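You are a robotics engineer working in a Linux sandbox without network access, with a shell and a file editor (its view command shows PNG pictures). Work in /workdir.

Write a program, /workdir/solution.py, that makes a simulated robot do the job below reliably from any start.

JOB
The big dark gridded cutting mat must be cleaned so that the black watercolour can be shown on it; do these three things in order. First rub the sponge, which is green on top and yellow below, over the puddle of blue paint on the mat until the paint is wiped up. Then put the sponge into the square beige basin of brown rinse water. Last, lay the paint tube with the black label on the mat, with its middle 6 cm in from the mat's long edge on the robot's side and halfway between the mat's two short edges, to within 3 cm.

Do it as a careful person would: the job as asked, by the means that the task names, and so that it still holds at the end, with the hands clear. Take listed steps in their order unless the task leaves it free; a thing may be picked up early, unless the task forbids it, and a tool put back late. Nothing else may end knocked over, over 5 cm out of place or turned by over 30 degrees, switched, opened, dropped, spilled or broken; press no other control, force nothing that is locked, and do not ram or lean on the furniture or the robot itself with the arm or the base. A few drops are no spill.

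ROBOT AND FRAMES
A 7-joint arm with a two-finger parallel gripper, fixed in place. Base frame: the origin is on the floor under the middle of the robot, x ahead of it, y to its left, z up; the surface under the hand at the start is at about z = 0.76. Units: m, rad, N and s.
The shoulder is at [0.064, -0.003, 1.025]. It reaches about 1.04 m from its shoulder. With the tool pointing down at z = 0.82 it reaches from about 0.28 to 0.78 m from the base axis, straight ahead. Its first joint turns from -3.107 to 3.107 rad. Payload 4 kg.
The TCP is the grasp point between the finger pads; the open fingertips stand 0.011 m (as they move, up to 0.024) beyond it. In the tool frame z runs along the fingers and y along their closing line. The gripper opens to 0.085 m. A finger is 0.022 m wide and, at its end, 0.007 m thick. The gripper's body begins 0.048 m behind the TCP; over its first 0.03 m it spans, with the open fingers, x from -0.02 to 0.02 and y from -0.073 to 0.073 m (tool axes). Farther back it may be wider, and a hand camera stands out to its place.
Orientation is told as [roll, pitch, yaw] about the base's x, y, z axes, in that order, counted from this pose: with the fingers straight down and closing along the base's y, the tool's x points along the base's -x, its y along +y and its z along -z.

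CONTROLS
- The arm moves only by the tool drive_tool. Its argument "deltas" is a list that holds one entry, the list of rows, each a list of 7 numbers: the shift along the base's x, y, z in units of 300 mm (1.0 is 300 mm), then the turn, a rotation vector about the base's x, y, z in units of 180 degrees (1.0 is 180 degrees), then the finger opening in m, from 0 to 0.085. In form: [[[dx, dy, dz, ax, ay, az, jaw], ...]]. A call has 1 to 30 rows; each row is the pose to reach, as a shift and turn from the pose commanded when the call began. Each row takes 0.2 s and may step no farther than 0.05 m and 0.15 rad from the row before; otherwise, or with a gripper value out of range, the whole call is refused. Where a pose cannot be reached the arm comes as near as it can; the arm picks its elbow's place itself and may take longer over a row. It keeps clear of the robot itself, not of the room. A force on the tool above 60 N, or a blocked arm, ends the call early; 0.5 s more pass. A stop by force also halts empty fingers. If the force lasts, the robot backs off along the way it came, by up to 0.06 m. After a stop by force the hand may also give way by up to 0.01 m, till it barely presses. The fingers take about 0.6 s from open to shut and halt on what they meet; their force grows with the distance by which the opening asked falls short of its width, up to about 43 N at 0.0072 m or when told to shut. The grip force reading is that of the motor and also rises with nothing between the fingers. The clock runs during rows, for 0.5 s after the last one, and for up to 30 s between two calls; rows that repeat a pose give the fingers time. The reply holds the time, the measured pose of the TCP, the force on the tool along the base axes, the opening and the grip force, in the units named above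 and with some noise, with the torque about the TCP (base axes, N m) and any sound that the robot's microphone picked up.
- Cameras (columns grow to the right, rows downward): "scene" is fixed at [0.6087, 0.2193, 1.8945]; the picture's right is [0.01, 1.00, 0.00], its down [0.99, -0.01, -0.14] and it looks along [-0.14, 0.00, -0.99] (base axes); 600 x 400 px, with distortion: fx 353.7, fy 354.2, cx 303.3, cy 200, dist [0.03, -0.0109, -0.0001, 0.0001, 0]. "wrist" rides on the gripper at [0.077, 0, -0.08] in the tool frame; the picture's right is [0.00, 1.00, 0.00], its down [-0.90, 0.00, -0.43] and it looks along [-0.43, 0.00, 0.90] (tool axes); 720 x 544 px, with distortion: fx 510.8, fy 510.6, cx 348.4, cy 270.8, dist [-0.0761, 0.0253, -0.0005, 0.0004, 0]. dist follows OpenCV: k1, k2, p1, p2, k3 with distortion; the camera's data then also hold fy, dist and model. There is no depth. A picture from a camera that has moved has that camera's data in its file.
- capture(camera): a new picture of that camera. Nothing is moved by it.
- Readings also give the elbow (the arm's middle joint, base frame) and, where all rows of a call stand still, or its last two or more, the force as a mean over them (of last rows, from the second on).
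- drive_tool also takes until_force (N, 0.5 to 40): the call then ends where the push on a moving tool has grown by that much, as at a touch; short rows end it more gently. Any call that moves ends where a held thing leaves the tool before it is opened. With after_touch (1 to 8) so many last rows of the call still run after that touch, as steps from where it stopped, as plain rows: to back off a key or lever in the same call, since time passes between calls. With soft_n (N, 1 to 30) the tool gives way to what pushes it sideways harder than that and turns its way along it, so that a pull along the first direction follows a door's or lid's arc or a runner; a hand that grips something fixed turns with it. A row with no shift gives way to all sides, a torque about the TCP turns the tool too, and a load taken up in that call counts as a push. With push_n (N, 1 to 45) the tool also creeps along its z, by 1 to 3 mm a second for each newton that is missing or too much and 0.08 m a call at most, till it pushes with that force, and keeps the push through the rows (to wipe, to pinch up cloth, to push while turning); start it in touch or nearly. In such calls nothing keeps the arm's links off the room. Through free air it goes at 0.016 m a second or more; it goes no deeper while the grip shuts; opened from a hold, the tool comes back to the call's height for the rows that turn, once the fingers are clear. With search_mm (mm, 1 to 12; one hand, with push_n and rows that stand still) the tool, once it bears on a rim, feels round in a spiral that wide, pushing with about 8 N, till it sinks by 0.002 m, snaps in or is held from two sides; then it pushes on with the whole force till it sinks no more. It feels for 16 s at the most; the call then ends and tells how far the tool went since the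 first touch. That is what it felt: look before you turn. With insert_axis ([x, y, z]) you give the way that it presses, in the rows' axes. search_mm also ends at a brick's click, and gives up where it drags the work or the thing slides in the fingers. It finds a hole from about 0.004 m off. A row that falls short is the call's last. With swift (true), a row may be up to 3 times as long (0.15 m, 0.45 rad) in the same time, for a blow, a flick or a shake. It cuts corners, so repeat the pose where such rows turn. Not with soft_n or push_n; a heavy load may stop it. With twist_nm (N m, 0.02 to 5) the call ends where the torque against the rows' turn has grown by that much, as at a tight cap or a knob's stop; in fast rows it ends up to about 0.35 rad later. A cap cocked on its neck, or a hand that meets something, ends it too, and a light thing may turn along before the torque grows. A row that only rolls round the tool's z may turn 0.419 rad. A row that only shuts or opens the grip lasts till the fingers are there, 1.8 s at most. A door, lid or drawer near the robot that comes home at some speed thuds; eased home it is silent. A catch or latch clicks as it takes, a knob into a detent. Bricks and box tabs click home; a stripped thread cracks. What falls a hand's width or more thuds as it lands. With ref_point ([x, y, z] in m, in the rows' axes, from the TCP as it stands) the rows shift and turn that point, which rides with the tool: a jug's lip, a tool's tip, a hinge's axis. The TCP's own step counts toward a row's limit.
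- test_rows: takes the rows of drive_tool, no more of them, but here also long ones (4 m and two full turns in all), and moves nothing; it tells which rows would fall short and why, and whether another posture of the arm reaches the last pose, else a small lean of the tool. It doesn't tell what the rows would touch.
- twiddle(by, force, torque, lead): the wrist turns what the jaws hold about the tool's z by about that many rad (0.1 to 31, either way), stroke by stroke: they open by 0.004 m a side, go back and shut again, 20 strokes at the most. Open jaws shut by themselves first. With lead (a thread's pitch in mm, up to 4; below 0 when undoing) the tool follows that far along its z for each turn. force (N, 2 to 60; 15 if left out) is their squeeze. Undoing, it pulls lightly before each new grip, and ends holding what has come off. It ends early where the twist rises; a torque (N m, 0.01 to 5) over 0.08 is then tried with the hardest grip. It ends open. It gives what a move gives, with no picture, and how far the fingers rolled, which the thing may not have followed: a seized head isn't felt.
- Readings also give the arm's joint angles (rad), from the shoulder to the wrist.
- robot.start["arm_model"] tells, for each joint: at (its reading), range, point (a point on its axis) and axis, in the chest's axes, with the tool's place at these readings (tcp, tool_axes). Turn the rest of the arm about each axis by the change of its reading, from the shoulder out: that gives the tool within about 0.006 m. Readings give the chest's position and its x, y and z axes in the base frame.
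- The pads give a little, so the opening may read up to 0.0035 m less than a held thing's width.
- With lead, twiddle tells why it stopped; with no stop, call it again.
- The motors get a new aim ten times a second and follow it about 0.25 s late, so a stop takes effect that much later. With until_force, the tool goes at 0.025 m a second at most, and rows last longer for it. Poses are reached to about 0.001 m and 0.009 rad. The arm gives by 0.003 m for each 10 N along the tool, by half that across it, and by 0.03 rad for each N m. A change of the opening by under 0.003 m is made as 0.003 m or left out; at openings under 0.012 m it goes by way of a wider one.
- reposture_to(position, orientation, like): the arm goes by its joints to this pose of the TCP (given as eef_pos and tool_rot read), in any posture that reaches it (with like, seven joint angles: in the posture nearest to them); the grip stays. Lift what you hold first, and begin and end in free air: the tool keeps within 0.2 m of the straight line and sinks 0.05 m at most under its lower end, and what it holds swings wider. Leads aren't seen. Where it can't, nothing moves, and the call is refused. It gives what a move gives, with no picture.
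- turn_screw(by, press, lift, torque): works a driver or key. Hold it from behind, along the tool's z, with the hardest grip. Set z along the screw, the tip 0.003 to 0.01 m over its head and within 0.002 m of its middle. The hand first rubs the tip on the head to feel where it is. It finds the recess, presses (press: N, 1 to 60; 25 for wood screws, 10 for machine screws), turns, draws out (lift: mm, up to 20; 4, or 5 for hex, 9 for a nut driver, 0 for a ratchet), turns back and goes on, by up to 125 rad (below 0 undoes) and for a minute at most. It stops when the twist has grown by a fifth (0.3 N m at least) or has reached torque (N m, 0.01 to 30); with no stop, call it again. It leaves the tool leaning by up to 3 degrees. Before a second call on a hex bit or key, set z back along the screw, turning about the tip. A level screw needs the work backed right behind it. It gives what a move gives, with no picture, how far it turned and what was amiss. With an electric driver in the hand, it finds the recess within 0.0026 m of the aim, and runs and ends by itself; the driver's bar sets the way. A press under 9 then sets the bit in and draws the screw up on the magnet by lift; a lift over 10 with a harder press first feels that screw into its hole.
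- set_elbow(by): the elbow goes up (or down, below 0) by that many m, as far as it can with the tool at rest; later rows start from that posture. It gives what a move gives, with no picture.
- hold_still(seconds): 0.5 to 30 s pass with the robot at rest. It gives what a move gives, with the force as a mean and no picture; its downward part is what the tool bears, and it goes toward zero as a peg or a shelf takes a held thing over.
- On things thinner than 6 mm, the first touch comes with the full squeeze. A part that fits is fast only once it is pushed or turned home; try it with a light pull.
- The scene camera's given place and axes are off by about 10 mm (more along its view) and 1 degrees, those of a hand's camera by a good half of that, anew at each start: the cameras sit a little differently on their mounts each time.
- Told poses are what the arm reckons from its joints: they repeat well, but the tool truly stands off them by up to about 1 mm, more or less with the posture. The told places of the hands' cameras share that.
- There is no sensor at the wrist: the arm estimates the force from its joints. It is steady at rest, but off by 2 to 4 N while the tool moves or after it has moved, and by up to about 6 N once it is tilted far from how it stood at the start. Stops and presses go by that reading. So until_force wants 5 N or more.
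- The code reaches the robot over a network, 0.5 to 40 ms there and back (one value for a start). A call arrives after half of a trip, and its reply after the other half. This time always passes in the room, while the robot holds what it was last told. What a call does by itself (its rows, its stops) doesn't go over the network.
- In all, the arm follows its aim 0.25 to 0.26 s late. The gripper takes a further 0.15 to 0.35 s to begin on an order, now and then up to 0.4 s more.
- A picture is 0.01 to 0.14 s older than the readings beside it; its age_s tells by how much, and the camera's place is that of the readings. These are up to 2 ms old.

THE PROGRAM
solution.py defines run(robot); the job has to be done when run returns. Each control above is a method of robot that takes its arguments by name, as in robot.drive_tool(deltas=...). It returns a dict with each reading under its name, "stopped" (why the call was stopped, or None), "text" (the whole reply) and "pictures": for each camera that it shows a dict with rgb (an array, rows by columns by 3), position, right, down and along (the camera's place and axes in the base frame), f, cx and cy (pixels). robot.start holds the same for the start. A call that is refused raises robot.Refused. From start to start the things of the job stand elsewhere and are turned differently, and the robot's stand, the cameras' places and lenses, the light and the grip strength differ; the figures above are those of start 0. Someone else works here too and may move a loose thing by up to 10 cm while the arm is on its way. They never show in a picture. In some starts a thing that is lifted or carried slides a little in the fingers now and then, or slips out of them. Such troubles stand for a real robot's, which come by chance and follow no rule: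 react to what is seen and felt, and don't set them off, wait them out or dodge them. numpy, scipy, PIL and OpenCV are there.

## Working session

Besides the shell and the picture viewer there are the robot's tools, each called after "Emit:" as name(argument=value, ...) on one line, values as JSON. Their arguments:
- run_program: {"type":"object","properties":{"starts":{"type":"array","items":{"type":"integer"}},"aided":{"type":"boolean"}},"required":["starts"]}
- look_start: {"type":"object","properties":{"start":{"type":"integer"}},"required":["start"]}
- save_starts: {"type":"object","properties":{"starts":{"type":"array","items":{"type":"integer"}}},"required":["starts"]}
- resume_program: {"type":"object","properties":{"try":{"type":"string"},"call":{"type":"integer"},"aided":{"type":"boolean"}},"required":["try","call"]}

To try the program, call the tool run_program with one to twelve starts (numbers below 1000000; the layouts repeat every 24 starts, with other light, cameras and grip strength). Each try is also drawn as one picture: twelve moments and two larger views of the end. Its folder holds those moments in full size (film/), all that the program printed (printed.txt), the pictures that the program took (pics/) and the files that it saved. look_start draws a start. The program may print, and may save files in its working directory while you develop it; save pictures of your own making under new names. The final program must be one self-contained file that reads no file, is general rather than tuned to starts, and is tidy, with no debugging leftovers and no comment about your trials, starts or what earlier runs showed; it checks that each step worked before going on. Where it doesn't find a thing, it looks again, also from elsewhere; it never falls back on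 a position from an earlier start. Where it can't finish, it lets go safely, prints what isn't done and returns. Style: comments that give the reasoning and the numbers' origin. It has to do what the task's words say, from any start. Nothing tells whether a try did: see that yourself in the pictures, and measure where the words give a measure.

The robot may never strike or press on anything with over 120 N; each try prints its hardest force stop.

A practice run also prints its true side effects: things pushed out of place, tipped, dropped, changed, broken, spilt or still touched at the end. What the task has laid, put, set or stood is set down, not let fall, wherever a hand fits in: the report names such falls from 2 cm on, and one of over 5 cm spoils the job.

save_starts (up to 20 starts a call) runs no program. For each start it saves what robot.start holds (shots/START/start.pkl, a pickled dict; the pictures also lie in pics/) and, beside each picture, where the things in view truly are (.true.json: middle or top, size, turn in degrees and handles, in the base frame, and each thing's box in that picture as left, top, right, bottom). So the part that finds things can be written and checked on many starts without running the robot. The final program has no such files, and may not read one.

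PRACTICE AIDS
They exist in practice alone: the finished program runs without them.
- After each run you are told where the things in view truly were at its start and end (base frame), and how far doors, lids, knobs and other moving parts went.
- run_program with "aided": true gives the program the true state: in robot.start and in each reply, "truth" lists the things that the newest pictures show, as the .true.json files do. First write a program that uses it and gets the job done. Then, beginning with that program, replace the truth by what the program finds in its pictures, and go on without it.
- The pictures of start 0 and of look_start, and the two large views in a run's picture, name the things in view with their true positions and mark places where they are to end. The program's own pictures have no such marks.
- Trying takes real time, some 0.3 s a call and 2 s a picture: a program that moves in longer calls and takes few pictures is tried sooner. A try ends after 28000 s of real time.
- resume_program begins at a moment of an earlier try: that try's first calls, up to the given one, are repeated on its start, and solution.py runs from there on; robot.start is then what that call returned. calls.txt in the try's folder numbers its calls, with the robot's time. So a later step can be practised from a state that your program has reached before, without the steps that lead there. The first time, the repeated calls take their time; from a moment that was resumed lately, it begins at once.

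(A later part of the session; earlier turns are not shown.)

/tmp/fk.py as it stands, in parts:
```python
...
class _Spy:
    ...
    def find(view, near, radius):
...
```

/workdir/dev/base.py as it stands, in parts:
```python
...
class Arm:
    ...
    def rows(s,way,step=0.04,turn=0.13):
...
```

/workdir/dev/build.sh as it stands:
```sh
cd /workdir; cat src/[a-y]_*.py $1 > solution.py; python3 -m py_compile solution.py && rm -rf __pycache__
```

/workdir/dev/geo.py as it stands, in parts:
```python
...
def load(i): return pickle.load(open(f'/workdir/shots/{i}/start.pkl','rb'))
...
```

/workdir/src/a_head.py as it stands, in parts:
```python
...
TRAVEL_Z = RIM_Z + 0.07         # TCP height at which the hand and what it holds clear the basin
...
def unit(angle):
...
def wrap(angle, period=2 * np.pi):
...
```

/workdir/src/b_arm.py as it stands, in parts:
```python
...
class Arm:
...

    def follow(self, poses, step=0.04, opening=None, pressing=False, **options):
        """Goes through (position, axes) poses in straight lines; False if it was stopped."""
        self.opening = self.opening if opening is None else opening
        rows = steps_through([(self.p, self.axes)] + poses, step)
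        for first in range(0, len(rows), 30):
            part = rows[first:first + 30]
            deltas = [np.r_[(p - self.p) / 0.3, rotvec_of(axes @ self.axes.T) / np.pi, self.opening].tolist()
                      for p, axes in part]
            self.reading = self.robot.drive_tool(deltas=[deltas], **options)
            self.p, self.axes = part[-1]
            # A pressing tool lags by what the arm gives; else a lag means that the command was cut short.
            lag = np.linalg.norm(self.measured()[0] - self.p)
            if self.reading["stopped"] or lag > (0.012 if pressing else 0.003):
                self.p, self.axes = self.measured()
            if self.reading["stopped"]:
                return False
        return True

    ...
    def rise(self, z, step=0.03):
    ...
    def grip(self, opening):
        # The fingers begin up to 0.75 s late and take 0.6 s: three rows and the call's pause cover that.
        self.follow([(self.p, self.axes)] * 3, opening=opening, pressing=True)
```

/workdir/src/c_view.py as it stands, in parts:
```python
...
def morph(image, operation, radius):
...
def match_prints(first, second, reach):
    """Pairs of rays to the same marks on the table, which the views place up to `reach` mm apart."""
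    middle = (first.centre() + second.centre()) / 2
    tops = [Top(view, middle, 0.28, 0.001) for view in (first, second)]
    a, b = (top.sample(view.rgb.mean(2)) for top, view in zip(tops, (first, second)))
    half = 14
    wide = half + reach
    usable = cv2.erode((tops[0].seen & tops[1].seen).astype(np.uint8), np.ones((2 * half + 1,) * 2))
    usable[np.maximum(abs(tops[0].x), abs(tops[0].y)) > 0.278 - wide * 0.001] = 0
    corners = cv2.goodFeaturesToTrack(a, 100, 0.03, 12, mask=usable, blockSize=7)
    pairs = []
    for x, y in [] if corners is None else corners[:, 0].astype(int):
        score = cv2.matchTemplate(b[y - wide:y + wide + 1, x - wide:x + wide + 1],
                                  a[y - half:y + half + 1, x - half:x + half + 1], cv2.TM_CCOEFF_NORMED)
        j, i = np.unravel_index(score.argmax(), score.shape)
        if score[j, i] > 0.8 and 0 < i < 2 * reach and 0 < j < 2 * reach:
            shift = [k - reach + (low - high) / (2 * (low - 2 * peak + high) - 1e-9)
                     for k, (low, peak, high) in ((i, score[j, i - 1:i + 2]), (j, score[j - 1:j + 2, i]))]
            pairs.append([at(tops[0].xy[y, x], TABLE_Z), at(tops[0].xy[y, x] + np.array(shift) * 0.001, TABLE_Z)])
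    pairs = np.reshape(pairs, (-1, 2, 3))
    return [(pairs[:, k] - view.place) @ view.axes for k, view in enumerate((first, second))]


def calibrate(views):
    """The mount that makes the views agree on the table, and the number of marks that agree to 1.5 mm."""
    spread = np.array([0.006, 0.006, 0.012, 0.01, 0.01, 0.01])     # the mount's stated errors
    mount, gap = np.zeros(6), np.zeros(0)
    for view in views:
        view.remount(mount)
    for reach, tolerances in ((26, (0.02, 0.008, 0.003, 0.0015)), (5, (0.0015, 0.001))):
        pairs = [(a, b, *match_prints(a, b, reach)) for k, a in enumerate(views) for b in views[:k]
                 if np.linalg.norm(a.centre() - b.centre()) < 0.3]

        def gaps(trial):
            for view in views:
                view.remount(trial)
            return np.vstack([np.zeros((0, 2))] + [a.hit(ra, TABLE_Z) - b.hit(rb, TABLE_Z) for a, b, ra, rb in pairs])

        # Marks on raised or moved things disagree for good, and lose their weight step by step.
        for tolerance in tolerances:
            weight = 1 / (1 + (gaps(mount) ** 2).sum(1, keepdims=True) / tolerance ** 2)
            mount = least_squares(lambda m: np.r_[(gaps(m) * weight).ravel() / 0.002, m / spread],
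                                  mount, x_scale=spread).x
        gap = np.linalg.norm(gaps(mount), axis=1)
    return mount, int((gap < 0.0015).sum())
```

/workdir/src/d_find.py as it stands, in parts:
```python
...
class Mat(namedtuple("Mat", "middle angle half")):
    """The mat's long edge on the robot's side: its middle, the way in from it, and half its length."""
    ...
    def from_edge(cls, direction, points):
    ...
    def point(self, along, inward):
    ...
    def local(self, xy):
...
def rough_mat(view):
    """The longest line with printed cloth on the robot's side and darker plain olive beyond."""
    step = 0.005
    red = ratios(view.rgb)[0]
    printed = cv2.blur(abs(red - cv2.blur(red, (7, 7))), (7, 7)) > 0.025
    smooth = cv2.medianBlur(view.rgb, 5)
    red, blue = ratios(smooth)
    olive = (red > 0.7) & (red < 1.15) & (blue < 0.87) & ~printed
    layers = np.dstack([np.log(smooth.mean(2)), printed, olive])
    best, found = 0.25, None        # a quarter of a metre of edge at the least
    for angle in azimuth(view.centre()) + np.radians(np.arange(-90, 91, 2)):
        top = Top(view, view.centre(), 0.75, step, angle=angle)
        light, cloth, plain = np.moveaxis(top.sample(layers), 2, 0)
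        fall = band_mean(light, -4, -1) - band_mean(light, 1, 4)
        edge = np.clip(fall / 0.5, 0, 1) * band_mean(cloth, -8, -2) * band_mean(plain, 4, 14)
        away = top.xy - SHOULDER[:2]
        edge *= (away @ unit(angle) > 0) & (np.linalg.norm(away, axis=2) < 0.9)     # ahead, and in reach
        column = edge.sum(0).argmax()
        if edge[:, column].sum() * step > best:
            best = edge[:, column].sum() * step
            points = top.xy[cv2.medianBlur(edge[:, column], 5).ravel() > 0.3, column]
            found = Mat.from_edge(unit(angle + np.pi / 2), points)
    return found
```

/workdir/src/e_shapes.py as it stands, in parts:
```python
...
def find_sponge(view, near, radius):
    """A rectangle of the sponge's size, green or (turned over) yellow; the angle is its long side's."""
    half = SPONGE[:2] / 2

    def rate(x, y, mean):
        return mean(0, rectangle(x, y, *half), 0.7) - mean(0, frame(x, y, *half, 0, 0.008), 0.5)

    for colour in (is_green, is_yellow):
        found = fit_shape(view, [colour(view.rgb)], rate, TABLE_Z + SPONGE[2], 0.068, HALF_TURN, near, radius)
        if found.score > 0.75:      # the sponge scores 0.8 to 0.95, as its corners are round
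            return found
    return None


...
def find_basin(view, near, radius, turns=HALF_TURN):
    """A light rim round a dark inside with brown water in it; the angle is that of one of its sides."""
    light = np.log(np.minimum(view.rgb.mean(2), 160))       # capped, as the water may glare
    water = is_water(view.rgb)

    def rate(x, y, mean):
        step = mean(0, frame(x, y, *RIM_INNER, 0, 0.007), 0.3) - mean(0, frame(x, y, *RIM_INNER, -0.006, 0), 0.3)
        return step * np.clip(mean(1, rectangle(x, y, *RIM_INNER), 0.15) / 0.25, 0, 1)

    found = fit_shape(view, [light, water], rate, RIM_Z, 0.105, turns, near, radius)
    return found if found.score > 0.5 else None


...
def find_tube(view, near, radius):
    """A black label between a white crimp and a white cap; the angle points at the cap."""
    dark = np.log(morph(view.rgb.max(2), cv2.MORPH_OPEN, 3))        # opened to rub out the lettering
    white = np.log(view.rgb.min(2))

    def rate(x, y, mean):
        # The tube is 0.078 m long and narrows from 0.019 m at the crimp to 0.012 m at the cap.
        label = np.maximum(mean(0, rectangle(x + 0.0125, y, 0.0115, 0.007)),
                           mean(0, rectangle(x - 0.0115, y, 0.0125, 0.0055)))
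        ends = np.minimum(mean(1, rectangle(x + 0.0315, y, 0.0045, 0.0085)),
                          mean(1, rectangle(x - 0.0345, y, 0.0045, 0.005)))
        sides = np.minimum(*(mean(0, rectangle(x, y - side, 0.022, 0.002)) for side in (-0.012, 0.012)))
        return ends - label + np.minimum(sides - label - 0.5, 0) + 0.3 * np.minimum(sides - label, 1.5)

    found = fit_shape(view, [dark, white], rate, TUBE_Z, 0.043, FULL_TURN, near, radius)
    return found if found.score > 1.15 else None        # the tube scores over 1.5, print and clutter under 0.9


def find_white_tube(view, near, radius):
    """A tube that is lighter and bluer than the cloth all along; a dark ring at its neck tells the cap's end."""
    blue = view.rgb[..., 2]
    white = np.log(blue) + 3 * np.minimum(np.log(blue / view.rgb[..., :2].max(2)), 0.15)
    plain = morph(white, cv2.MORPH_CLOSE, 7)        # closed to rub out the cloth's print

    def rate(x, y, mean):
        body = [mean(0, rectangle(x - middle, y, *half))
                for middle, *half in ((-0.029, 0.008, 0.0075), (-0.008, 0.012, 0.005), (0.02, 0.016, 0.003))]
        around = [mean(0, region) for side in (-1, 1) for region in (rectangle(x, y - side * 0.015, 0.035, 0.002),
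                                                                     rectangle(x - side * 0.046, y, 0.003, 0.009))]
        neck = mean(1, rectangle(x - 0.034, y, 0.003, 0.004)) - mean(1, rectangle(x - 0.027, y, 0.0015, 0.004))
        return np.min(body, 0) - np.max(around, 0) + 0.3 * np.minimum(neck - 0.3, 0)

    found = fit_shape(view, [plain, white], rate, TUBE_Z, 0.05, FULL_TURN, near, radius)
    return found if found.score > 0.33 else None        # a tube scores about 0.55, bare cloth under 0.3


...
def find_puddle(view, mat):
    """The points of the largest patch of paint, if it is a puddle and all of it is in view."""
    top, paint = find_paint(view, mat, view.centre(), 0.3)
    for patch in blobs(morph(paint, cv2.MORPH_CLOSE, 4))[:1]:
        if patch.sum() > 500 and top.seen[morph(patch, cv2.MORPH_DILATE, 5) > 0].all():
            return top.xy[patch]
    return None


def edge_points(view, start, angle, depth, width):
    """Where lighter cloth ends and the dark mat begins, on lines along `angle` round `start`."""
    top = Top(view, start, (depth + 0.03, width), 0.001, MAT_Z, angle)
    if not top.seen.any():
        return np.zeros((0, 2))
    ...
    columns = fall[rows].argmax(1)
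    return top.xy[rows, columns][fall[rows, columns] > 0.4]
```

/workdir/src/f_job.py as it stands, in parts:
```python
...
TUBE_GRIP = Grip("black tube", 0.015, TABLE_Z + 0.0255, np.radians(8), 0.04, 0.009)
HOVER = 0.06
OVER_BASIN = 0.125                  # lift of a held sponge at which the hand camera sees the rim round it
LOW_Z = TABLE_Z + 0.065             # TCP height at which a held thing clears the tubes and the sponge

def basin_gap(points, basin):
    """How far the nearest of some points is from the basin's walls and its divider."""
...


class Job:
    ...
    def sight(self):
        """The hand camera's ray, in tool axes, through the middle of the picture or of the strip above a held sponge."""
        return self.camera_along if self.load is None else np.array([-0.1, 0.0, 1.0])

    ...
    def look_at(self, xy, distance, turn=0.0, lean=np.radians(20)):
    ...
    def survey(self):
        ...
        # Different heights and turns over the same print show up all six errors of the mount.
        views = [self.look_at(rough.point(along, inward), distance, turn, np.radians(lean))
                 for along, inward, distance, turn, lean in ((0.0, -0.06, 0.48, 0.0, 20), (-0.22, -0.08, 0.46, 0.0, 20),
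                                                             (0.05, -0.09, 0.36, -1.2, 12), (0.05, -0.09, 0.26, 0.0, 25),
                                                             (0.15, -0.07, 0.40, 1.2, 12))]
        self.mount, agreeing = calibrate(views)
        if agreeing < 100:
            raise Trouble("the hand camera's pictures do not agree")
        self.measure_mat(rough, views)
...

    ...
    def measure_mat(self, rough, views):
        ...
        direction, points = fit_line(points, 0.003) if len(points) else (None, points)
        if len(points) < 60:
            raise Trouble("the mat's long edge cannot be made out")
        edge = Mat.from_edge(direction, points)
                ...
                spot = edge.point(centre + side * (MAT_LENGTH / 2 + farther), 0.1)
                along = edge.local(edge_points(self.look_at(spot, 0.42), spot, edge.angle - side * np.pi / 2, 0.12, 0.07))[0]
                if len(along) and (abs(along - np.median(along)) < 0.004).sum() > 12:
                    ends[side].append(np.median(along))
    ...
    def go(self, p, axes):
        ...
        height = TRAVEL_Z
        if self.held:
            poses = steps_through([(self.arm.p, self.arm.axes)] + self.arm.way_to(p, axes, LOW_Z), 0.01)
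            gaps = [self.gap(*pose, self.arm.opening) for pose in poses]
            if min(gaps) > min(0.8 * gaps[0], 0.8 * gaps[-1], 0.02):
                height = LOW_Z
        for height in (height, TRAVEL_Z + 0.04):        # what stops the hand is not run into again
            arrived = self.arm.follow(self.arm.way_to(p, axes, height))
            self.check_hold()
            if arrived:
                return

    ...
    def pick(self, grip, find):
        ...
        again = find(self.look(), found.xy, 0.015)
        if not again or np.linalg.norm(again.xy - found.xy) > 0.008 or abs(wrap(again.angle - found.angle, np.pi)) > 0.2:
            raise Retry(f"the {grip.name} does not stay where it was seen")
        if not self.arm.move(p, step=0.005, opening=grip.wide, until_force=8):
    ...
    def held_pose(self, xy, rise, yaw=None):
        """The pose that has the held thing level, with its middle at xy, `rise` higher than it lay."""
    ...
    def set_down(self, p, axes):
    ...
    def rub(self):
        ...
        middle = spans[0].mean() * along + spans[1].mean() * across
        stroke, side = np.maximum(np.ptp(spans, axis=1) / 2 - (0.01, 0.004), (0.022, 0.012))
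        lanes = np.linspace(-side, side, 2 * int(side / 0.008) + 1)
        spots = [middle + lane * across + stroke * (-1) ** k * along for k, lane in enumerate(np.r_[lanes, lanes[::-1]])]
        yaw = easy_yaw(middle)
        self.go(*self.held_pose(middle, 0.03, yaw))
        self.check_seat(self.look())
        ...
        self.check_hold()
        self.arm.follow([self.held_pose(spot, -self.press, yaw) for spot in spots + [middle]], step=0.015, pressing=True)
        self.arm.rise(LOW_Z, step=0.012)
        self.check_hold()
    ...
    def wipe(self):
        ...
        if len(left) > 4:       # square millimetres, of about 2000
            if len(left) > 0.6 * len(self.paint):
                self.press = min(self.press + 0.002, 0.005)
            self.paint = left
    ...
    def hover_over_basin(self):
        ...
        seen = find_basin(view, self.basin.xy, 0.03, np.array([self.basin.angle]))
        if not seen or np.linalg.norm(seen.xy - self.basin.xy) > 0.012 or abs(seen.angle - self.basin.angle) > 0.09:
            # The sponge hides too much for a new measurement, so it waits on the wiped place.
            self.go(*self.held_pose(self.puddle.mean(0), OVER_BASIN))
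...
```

View /workdir/runs/037_start155/film.png

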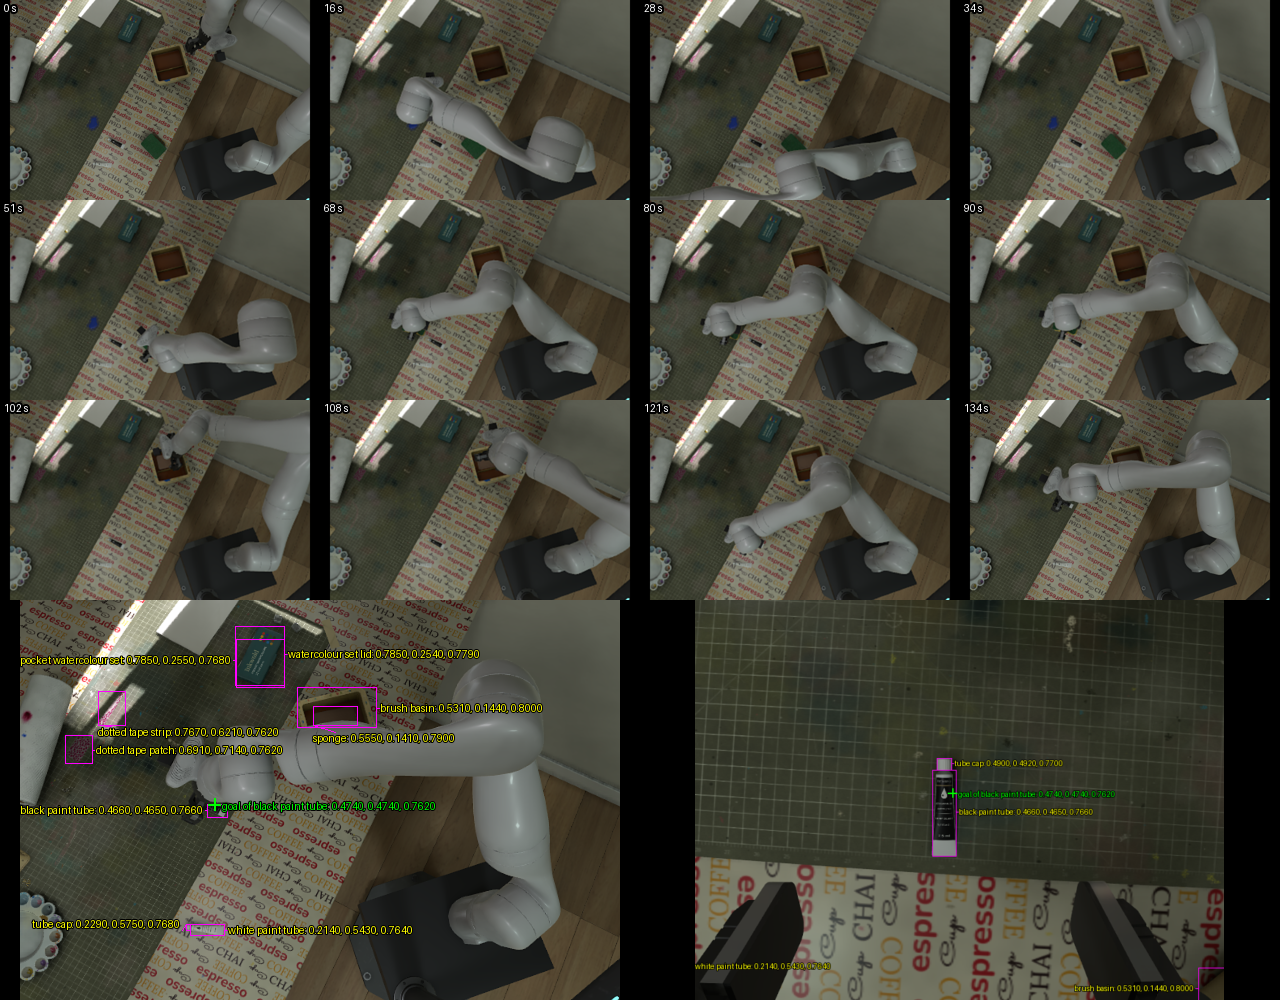

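```bash
cd /workdir && tail -32 runs/037_start155/log.txt | cut -c1-190; head -30 runs/037_start155/log.txt | cut -c1-170; cat dev/pk.py; cat dev/lib.py
```

```text
  > measure_basin 
    #57 drive(15) t108 [0.4952, 0.1468, 1.0146] F[-0.2, 0.6, 1.4] w0.0853/0.0
    #58 pic
    find_basin [0.5305, 0.1433] 0.0500 -> F(0.5305 0.1433 177 s0.89)  [0.7s]
    find_divider F(0.5305 0.1433 177 s0.89) -> 3.0892  [0.0s]
  measure_basin  -> V  [0.8s]
  sponge_in_basin F(0.5305 0.1433 177 s0.89) -> True  [0.0s]
  sponge_is_in  -> True  [0.8s]
> lay_tube 
  > pick black tube 
    #59 drive(10) t111 [0.2597, 0.4378, 0.9251] F[0.4, -0.9, 2.0] w0.0853/0.1
    #60 pic
    find_tube [0.2827, 0.464] 0.0500 -> F(0.2827 0.4640 48 s1.96)  [1.0s]
    grasp_pose black tube F(0.2827 0.4640 48 s1.96) -> ([0.2913, 0.4736, 0.7855], rly[0, 8, -132])  [0.0s]
    #61 drive(5) t114 [0.2906, 0.4749, 0.846] F[-0.1, 0.1, 1.1] w0.0853/0.0
    #62 pic
    find_tube [0.2827, 0.464] 0.0150 -> F(0.2810 0.4640 45 s2.02)  [1.0s]
    #63 drive(12) t118 [0.2916, 0.474, 0.7852] F[0.8, -0.3, 1.3] w0.0403/0.0
    #64 drive(3) t120 [0.2917, 0.474, 0.7855] F[0.3, 1.2, 0.5] w0.0148/17.9
    #65 drive(5) t121 [0.2916, 0.474, 0.8254] F[1.0, 0.4, -0.2] w0.0148/17.5
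  > set_down [0.4792, 0.4801, 0.7875] rly[0, 8, -131]
    #66 drive(6) t123 [0.4796, 0.4805, 0.8222] F[-0.9, 0.1, 0.8] w0.0145/16.3
    #67 drive(8) t125 [0.4794, 0.4807, 0.7879] F[0.1, -1.0, 2.2] w0.0145/16.0
    #68 drive(3) t126 [0.4794, 0.4807, 0.7869] F[-0.1, 0.8, 1.2] w0.0400/0.0
    #69 drive(4) t128 [0.4788, 0.4806, 0.8473] F[0.2, -0.3, 1.4] w0.0400/0.0
  #70 drive(3) t129 [0.4787, 0.4804, 0.9101] F[-1.0, 0.9, 0.6] w0.0400/0.0
  #71 drive(3) t131 [0.4789, 0.4808, 0.9102] F[0.1, 0.2, 1.9] w0.0853/0.2
  #72 drive(3) t132 [0.4471, 0.4438, 0.9254] F[0.5, -0.2, 1.4] w0.0853/0.1
  #73 pic
  find_tube [0.4707, 0.4704] 0.0500 -> F(0.4674 0.4654 51 s1.73)  [1.5s]
> let_go 
  #74 drive(2) t134 [0.4479, 0.444, 0.96] F[-0.2, -0.1, -0.7] w0.0853/0.1
#0 start t0 [0.4576, 0.0467, 1.0689] F[0.0, 0.0, 0.0] w0.0853/0.1
> survey 
  rough_mat  -> Mat(0.4469 0.4324 46.02 h0.425)  [2.2s]
  #1 repos t10 [0.406, 0.3896, 1.1368] F[0.8, -0.4, 0.9] w0.0853/0.1
  #2 drive(1) t11 [0.4058, 0.3895, 1.1376] F[-0.6, 1.4, -0.4] w0.0853/0.0
  #3 pic
  #4 drive(6) t14 [0.5484, 0.2224, 1.1174] F[-0.1, -0.4, 0.5] w0.0853/0.1
  #5 pic
  #6 drive(7) t16 [0.3732, 0.3956, 1.0168] F[0.3, 0.1, 1.2] w0.0853/0.1
  #7 pic
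  #8 drive(11) t19 [0.3289, 0.3746, 0.9162] F[-0.9, 0.4, -0.4] w0.0853/0.0
  #9 pic
  #10 drive(12) t22 [0.2674, 0.5117, 1.0554] F[0.9, -0.8, -0.8] w0.0853/0.1
  #11 pic
  calibrate  -> ([0.0051, -0.0023, -0.0006, -0.0032, 0.0073, 0.0024], 811)  [3.2s]
  #12 drive(9) t28 [0.1335, 0.7947, 1.071] F[-0.4, 1.6, -0.5] w0.0853/0.0
  #13 pic
  #14 drive(25) t34 [0.8248, 0.1154, 1.0736] F[0.1, 1.6, 0.2] w0.0853/0.0
  #15 pic
  find_sponge [0.41, 0.3839] 0.2200 -> F(0.2172 0.3166 27 s0.92)  [0.5s]
  find_basin [0.41, 0.3839] 0.2200 -> None  [1.1s]
  find_basin [0.5535, 0.216] 0.2200 -> F(0.5312 0.1440 177 s1.03)  [1.1s]
  find_tube [0.41, 0.3839] 0.2200 -> F(0.2827 0.4640 50 s1.59)  [5.8s]
  find_puddle  -> arr(2120, 2)  [0.1s]
  > measure_basin 
    #16 drive(9) t45 [0.4961, 0.1458, 1.0156] F[0.7, 0.9, 1.2] w0.0853/0.0
    #17 pic
    find_basin [0.5312, 0.144] 0.0500 -> F(0.5305 0.1433 176 s0.91)  [1.1s]
    find_divider F(0.5305 0.1433 176 s0.91) -> 3.0631  [0.0s]
  measure_basin  -> V  [1.1s]
# pk.py run:call run:call ...  -> montage of the picture taken at that call
from lib import *
ims=[];lab=[]
for a in sys.argv[1:]:
    r,c=a.split(':'); R=glob.glob('/workdir/runs/'+r)[0]; L=runlog(R)
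    j=[i for i,l in enumerate(L) if ' pic' in l and '#' in l]
    if c.startswith('@'):
        k,n=c[1:].split('+'); i0=[i for i,l in enumerate(L) if re.search(k,l)][0]; i=[x for x in j if x>i0][int(n)]
    elif c.startswith('-'): i=j[int(c)]
    else: i=[x for x in j if '#%s '%c in L[x]][0]
    ims.append(np.clip(cv2.imread(picbefore(R,i+1))*1.5,0,255).astype('u1')); lab.append(R.split('start')[-1]+L[i].split()[0])
mont(ims,4 if len(ims)>6 else 3,'m1.png',0.55 if len(ims)>6 else 0.7,lab)
import sys,glob,json,os,pickle
src=''.join(open(f).read() for f in sorted(glob.glob('/workdir/src/[a-y]_*.py')))
exec(src)
from mont import mont
from geo import load,truth
ids=sorted(int(x) for x in os.listdir('/workdir/shots'))
def loadpic(path):
    p=json.load(open(path.replace('.png','.json'))); p['rgb']=cv2.imread(path)[...,::-1].copy(); return p
def bgr(x,g=1.5): return np.clip(x[...,::-1]*g,0,255).astype('u1').copy()
CAMR=np.array([[0,1,0],[-0.9026,0,-0.4306],[-0.4306,0,0.9026]]).T
def wview(path,mount=np.zeros(6),w=0.085,load=None):
    p=loadpic(path); v=View(p,mount); axes=v.told_axes@CAMR.T; tcp=v.told_place-axes@[0.077,0,-0.079]
    v.solids=[tcp+c@axes.T for c in [box_points(*b) for b in finger_boxes(w)]+([] if load is None else [load])]; v.tcp=tcp; v.tool=axes
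    return v
def tr(i):
    t=truth(i%24); m=np.array(t['cutting mat']['top'][:2]); C=np.array(t['sponge']['corners']); e=max([C[1]-C[0],C[2]-C[1]],key=np.linalg.norm)
    return dict(mat=Mat(m-0.19*unit(np.pi/4),np.pi/4,0.52),sponge=Found(np.array(t['sponge']['centre'][:2]),np.arctan2(e[1],e[0]),0),basin=Found(np.array(t['brush basin']['centre'][:2]),np.radians(t['brush basin']['yaw']),0),tube=Found(np.array(t['black paint tube']['centre'][:2]),np.pi/4,0))
def cmp(f,t,per=2*np.pi):
    if f is None: return '-'
    return '(%.1f %.1f %s s%.2f)'%(*((f.xy-t.xy)*1000),'?' if f.angle is None else '%.0f'%np.degrees(wrap(f.angle-t.angle,per)),f.score)
import re
def runlog(R): return open(R+'/log.txt' if os.path.exists(R+'/log.txt') else R+'/printed.txt').read().split('\n')
def runmount(R): return np.array(eval(re.search(r'calibrate\s+-> \((\[.*?\])',' '.join(runlog(R))).group(1)))
def picbefore(R,i):
    L=runlog(R); return sorted(glob.glob(R+'/pics/*wrist.png'))[sum(' pic' in l and '#' in l for l in L[:i])]
_ax=tool_axes(np.pi,np.radians(12))
LOAD=(np.array([0.003,0,0.76-0.795])+box_points((-0.05,0.05),(-0.032,0.032),(0,0.032),4))@_ax
```

```bash
cd /workdir && python3 - <<'E'
import json,glob
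f=sorted(glob.glob('shots/0/pics/*scene*.true.json'))[0]
for t in json.load(open(f)) if isinstance(json.load(open(f)),list) else json.load(open(f)).get('things',[]):
    if 'mat' in t['name'] or 'black' in t['name'] or 'sponge' in t['name'] or 'basin' in t['name']: print(t)
E
cat dev/fake.py; cat dev/fake.sh
```

```text
{'name': 'sponge', 'centre': [0.403, 0.352, 0.776], 'corners': [[0.455, 0.368, 0.763], [0.369, 0.394, 0.777], [0.351, 0.337, 0.763], [0.437, 0.31, 0.763]], 'top_z': 0.792, 'box': [335, 161, 362, 195]}
{'name': 'brush basin', 'centre': [0.493, 0.179, 0.8], 'size': [0.16, 0.158, 0.08], 'yaw': 140.0, 'tilt': 0, 'foot_top_z': [0.76, 0.84], 'box': [258, 170, 328, 240]}
{'name': 'black paint tube', 'centre': [0.316, 0.429, 0.764], 'size': [0.019, 0.013, 0.074], 'yaw': -45.0, 'tilt': 84, 'foot_top_z': [0.754, 0.774], 'box': [361, 142, 379, 160]}
{'name': 'cutting mat', 'top': [0.601, 0.53, 0.762], 'size': [0.6, 0.34], 'yaw': -45.0}


# ---- fault injection (development only)
_job = []
_init = Job.__init__
def _init2(self, robot):
    _init(self, robot); _job.append(self)
Job.__init__ = _init2
_plan = {}
def _say(x): _log('FAKE ' + x); print('FAKE', x)
def _shifted(grip, finder):
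    def find(view, near, radius):
        f = finder(view, near, radius); m = _plan.get('move ' + grip.name)
        if m and m['looks'] > 0 and _plan.get('picking') == grip.name:
            if 'true' not in m: m['true'] = _job[0].last_seen[grip.name]
            m['looks'] -= 1
            return m['true']._replace(xy=m['true'].xy + m['by'], angle=m['true'].angle + m['turn'])
        return f
    return find
_pick = Job.pick
def _pick2(self, grip, find):
    _plan['picking'] = grip.name; m = _plan.get('move ' + grip.name)
    if m and 'true' not in m:
        m['true'] = self.last_seen[grip.name]; self.last_seen[grip.name] = m['true']._replace(xy=m['true'].xy + m['by'], angle=m['true'].angle + m['turn'])
    try: return _pick(self, grip, _shifted(grip, find))
    finally: _plan['picking'] = None
Job.pick = _pick2
_hover = Job.hover_over_basin
def _hover2(self):
    m = _plan.pop('move basin', None)
    if m: self.basin = self.last_seen['basin'] = self.basin._replace(xy=self.basin.xy + m['by'], angle=self.basin.angle + m['turn'])
    d = _plan.pop('drop', None)
    if d:
        yaw = yaw_along(self.basin.angle + np.pi / 2, self.basin.xy)
        self.go(*self.held_pose(self.basin.xy + d['by'], 0.115, yaw + d['turn'])); _say('drop now')
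        self.arm.grip(OPEN); self.arm.grip(0.047); self.check_hold()
    return _hover(self)
Job.hover_over_basin = _hover2
class _Fake:
    def __init__(s, r): s.r = r; s.start = r.start; s.Refused = r.Refused
    def __getattr__(s, n): return getattr(s.r, n)
    def drive_tool(s, deltas, **k):
        j = _job[0]; rows = deltas[0]; key = 'slip ' + j.held.name if j.held else None
        if key in _plan and j.arm.p[2] + rows[-1][2] * 0.3 > 0.81 and not k:
            way = np.linalg.norm(np.diff(np.vstack([np.zeros(3), np.array(rows)[:, :3]]), axis=0), axis=1) * 0.3
            if way.sum() > _plan[key]:
                i = int(np.searchsorted(np.cumsum(way), _plan.pop(key))); w = rows[0][6]
                new = [r[:6] + [w if n < i else min(w + 0.04, 0.085)] for n, r in enumerate((rows + [rows[-1]] * 4)[:min(i + 4, 30)])]
                rep = s.r.drive_tool(deltas=[new]); _say('%s at %s' % (key, rep['eef_pos']))
                rep = s.r.drive_tool(deltas=[[[0] * 6 + [w]] * 3]); rep['stopped'] = 'the held thing left the tool'
                return rep
            _plan[key] -= way.sum()
        return s.r.drive_tool(deltas=deltas, **k)
def run(robot):
    g = np.random.default_rng(int(abs(sum(robot.start['eef_pos']) * 1e4)) + SEED)
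    def move(lo=0.02): return dict(by=g.uniform(lo, 0.1) * unit(g.uniform(0, 7)), turn=g.uniform(-0.5, 0.5), looks=int(g.integers(0, 3)))
    PLAN
    for k, v in _plan.items(): _say('%s %s' % (k, _fmt(list(v.values())) if isinstance(v, dict) else '%.2f' % v))
    _run(_Fake(_Spy(robot)))
cd /workdir
(cat dev/debug.py; python3 -c "import sys; print(open('dev/fake.py').read().replace('SEED',sys.argv[1]).replace('PLAN',sys.argv[2]))" "$1" "$2") > /tmp/fk.py
sh dev/build.sh /tmp/fk.py
```

```bash
cd /workdir && ls runs | sed 's/_start/ /' | awk '{a[$1]=a[$1]" "$2} END{for(k in a) print k":"a[k]}' | sort; grep -il "moved\|slip\|slid" runs/*/calls.txt | head; sed -n 1,12p runs/037_start155/calls.txt | cut -c1-200
```

```text
003: 5
004: 0
005: 0
006: 0
007: 0
008: 0
009: 0
010: 0
012: 11 2 5 54 58 9
013: 0
014: 1 10 11 12 2 3 4 5 6 7 8 9
015: 13 24 25 26 27 28 29 30 31 32 33 34
016: 34
017: 34
018: 34
019: 34
020: 34
021: 34
022: 34
023: 35 36 37 48 49 50 51 52
024: 50
025: 51
026: 1008 1009 1010 1011 1012 1013 500022 500023 500024 500025 500026 500027
027: 72 73 74 75 76 77 78 79
028: 78
029: 79
030: 78
031: 79
032: 72 74 76 77 78 79
033: 100 101 102 103 104 105 96 97 98 99
034: 103 106 107 108 109
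035: 108
036: 103 108 120 121 122 123
037: 144 145 146 147 148 149 150 151 152 153 154 155
1 10.5 s reposture_to
2 11.2 s drive_tool
3 11.2 s capture
4 13.7 s drive_tool
5 13.8 s capture
6 16.5 s drive_tool
7 16.5 s capture
8 19.3 s drive_tool
9 19.3 s capture
10 22.2 s drive_tool
11 22.3 s capture
12 28.2 s drive_tool
```

```bash
cd /workdir && cp -r src src_old4 && sh dev/build.sh && awk 'length>120{print FILENAME":"FNR": "length}' src/*.py; python3 -m pyflakes solution.py 2>&1 | head; python3 - <<'E'
import ast,re
s=open('/workdir/solution.py').read()
t=ast.parse(s)
names=set()
for n in ast.walk(t):
    if isinstance(n,(ast.FunctionDef,ast.ClassDef)): names.add(n.name)
    if isinstance(n,ast.Name) and isinstance(n.ctx,ast.Store): names.add(n.id)
    if isinstance(n,ast.Attribute) and isinstance(n.ctx,ast.Store): names.add(n.attr)
    if isinstance(n,ast.alias): names.add(n.asname or n.name)
for n in sorted(names):
    c=len(re.findall(r'\b%s\b'%n,s))
    if c<2: print('unused',n)
E
grep -n "#" solution.py | wc -l
```

```text
src/f_job.py:56: 121
src/f_job.py:110: 121
src/f_job.py:155: 125
src/f_job.py:230: 121
src/f_job.py:331: 121
src/f_job.py:337: 121
python3.13: No module named pyflakes
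78
```

```bash
cd /workdir && cat > /tmp/ed.py <<'E'
def sub(path, pairs):
    s = open(path).read()
    for a, b in pairs:
        assert s.count(a) == 1, (path, a, s.count(a))
        s = s.replace(a, b)
    open(path, 'w').write(s)

sub('src/b_arm.py', [
("""        # The fingers begin up to 0.75 s late and take 0.6 s: three rows and the call's pause cover that.
""", """        # The first row waits for the fingers; two more let the grip force settle.
"""),
('''    def follow(self, poses, step=0.04, opening=None, pressing=False, **options):
        """Goes through (position, axes) poses in straight lines; False if it was stopped."""''',
'''    def follow(self, poses, step=0.04, opening=None, pressing=False, **options):
        """Goes through (position, axes) poses, by `step` in each row of 0.2 s; False if it was stopped."""'''),
("""            part = rows[first:first + 30]
""", """            part = rows[first:first + 30]       # a call takes 30 rows, in units of 0.3 m and half a turn
"""),
])

sub('src/c_view.py', [
("""    for reach, tolerances in ((26,""", """    # Those errors put a mark up to about 26 mm off; a second, finer round has only the rest to find.
    for reach, tolerances in ((26,"""),
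("""    half = 14
""", """    half = 14       # mm: a patch holds a few letters of the print
"""),
])

sub('src/d_find.py', [
("""        if edge[:, column].sum() * step > best:
            best = edge[:, column].sum() * step
            points = top.xy[cv2.medianBlur(edge[:, column], 5).ravel() > 0.3, column]
            found = Mat.from_edge(unit(angle + np.pi / 2), points)
""", """        points = top.xy[cv2.medianBlur(edge[:, column], 5).ravel() > 0.3, column]
        if edge[:, column].sum() * step > best and len(points):
            best, found = edge[:, column].sum() * step, Mat.from_edge(unit(angle + np.pi / 2), points)
"""),
])

sub('src/e_shapes.py', [
("# the sponge scores 0.8 to 0.95, as its corners are round", "# a true rectangle scores 1, and round corners cost up to 0.2"),
("""    return found if found.score > 0.5 else None
""", """    return found if found.score > 0.5 else None     # the rim is e times as light as the inside: half of that step
"""),
("""    return found if found.score > 1.15 else None        # the tube scores over 1.5, print and clutter under 0.9
""", """    # The ends are five times as light as the label, which scores 1.6; the cloth's print has half of that step.
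    return found if found.score > 1.15 else None
"""),
("""    return found if found.score > 0.33 else None        # a tube scores about 0.55, bare cloth under 0.3
""", """    return found if found.score > 0.33 else None        # white stands out from the cream cloth by about 0.55
"""),
("""        if patch.sum() > 500 and top.seen[morph(patch, cv2.MORPH_DILATE, 5) > 0].all():
""", """        # The puddle covers some 2000 square millimetres, the mat's old stains far less.
        if patch.sum() > 500 and top.seen[morph(patch, cv2.MORPH_DILATE, 5) > 0].all():
"""),
("""    return top.xy[rows, columns][fall[rows, columns] > 0.4]""",
 """    return top.xy[rows, columns][fall[rows, columns] > 0.4]        # the cloth is at least 1.5 times as light"""),
])

sub('src/f_job.py', [
('''        """The hand camera's ray, in tool axes, through the middle of the picture or of the strip above a held sponge."""''',
 '''        """The camera's ray, in tool axes, through the middle of the picture or of the strip above a held sponge."""'''),
("""        views = [self.look_at(rough.point(along, inward), distance, turn, np.radians(lean))
                 for along, inward, distance, turn, lean in ((0.0, -0.06, 0.48, 0.0, 20), (-0.22, -0.08, 0.46, 0.0, 20),
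                                                             (0.05, -0.09, 0.36, -1.2, 12), (0.05, -0.09, 0.26, 0.0, 25),
                                                             (0.15, -0.07, 0.40, 1.2, 12))]
        self.mount, agreeing = calibrate(views)
        if agreeing < 100:
""", """        stations = ((0.0, -0.06, 0.48, 0.0, 20), (-0.22, -0.08, 0.46, 0.0, 20), (0.05, -0.09, 0.36, -1.2, 12),
                    (0.05, -0.09, 0.26, 0.0, 25), (0.15, -0.07, 0.40, 1.2, 12))
        views = [self.look_at(rough.point(along, inward), distance, turn, np.radians(lean))
                 for along, inward, distance, turn, lean in stations]
        self.mount, agreeing = calibrate(views)
        if agreeing < 100:      # of up to 100 marks in each of ten pairs of views
"""),
("""        if len(points) < 60:
""", """        if len(points) < 60:        # they are 3 mm apart, so that is 0.18 m of edge
"""),
("""                along = edge.local(edge_points(self.look_at(spot, 0.42), spot, edge.angle - side * np.pi / 2, 0.12, 0.07))[0]
""", """                points = edge_points(self.look_at(spot, 0.42), spot, edge.angle - side * np.pi / 2, 0.12, 0.07)
                along = edge.local(points)[0]
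"""),
("""        if not again or np.linalg.norm(again.xy - found.xy) > 0.008 or abs(wrap(again.angle - found.angle, np.pi)) > 0.2:
""", """        if not stays(found, again, 0.008, 0.2):     # the open fingers have 9 mm to spare beside the sponge
"""),
("""        if not seen or np.linalg.norm(seen.xy - self.basin.xy) > 0.012 or abs(seen.angle - self.basin.angle) > 0.09:
""", """        if not stays(self.basin, seen, 0.012, 0.09):        # smaller moves are simply followed
"""),
("""def basin_gap(points, basin):""", '''def stays(before, now, shift, turn):
    """Whether a thing is found again, within that shift and turn."""
    return now and np.linalg.norm(now.xy - before.xy) <= shift and abs(wrap(now.angle - before.angle, np.pi)) <= turn


def basin_gap(points, basin):'''),
("""        spots = [middle + lane * across + stroke * (-1) ** k * along for k, lane in enumerate(np.r_[lanes, lanes[::-1]])]
""", """        spots = [middle + lane * across + stroke * (-1) ** k * along
                 for k, lane in enumerate(np.r_[lanes, lanes[::-1]])]
"""),
("""        self.arm.follow([self.held_pose(spot, -self.press, yaw) for spot in spots + [middle]], step=0.015, pressing=True)
""", """        strokes = [self.held_pose(spot, -self.press, yaw) for spot in spots + [middle]]
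        self.arm.follow(strokes, step=0.015, pressing=True)
"""),
("""        stroke, side = np.maximum(""", """        # The sponge's middle goes nearly to the paint's ends, in lanes 8 mm apart at most.
        stroke, side = np.maximum("""),
("""HOVER = 0.06
""", """HOVER = 0.06                        # height over a grip from which the thing is looked at once more
"""),
("""            if len(left) > 0.6 * len(self.paint):
""", """            if len(left) > 0.6 * len(self.paint):       # hardly wiped: press harder, with the tips still off the mat
"""),
("""        if self.held:
            with suppress(Retry):
                self.set_down(*self.taken_at)
        self.arm.rise(TRAVEL_Z + 0.05)


def persist(step, tries=10):
""", '''        if self.held:
            with suppress(Retry, self.robot.Refused):
                self.set_down(*self.taken_at)
        with suppress(self.robot.Refused):
            self.arm.rise(TRAVEL_Z + 0.05)


def persist(step, tries=10):
    """Begins a step anew until it has worked; the last try's trouble is passed on."""
'''),
])
E
python3 /tmp/ed.py && sh dev/build.sh && awk 'length>120{print FILENAME":"FNR": "length}' src/*.py; grep -n "lanes = " src/f_job.py
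```

```text
337:        lanes = np.linspace(-side, side, 2 * int(side / 0.008) + 1)
```

```bash
cd /workdir && cat > /tmp/ed2.py <<'E'
exec(open('/tmp/ed.py').read().split("sub('src/b_arm.py'")[0])
sub('src/f_job.py', [("in lanes 8 mm apart at most.", "in lanes about 1 cm apart.")])
sub('src/e_shapes.py', [
("# The puddle covers some 2000 square millimetres, the mat's old stains far less.", "# The puddle covers some 2000 square millimetres; less than a quarter of that is a stain or a glint."),
("# the rim is e times as light as the inside: half of that step", "# a rim nearly three times as light as the inside scores 1"),
("# The ends are five times as light as the label, which scores 1.6; the cloth's print has half of that step.", "# Ends four times as light as the label score over 1.5; the cloth's print has about half of that contrast."),
])
E
python3 /tmp/ed2.py && awk 'length>120{print FILENAME":"FNR": "length}' src/*.py; sh dev/fake.sh 11 "_plan.update({'move sponge': move(), 'move black tube': move(), 'slip sponge': g.uniform(0.02,1.0), 'slip black tube': g.uniform(0.01,0.2)})"; tail -8 solution.py
```

```text
        return s.r.drive_tool(deltas=deltas, **k)
def run(robot):
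    g = np.random.default_rng(int(abs(sum(robot.start['eef_pos']) * 1e4)) + 11)
    def move(lo=0.02): return dict(by=g.uniform(lo, 0.1) * unit(g.uniform(0, 7)), turn=g.uniform(-0.5, 0.5), looks=int(g.integers(0, 3)))
    _plan.update({'move sponge': move(), 'move black tube': move(), 'slip sponge': g.uniform(0.02,1.0), 'slip black tube': g.uniform(0.01,0.2)})
    for k, v in _plan.items(): _say('%s %s' % (k, _fmt(list(v.values())) if isinstance(v, dict) else '%.2f' % v))
    _run(_Fake(_Spy(robot)))
```

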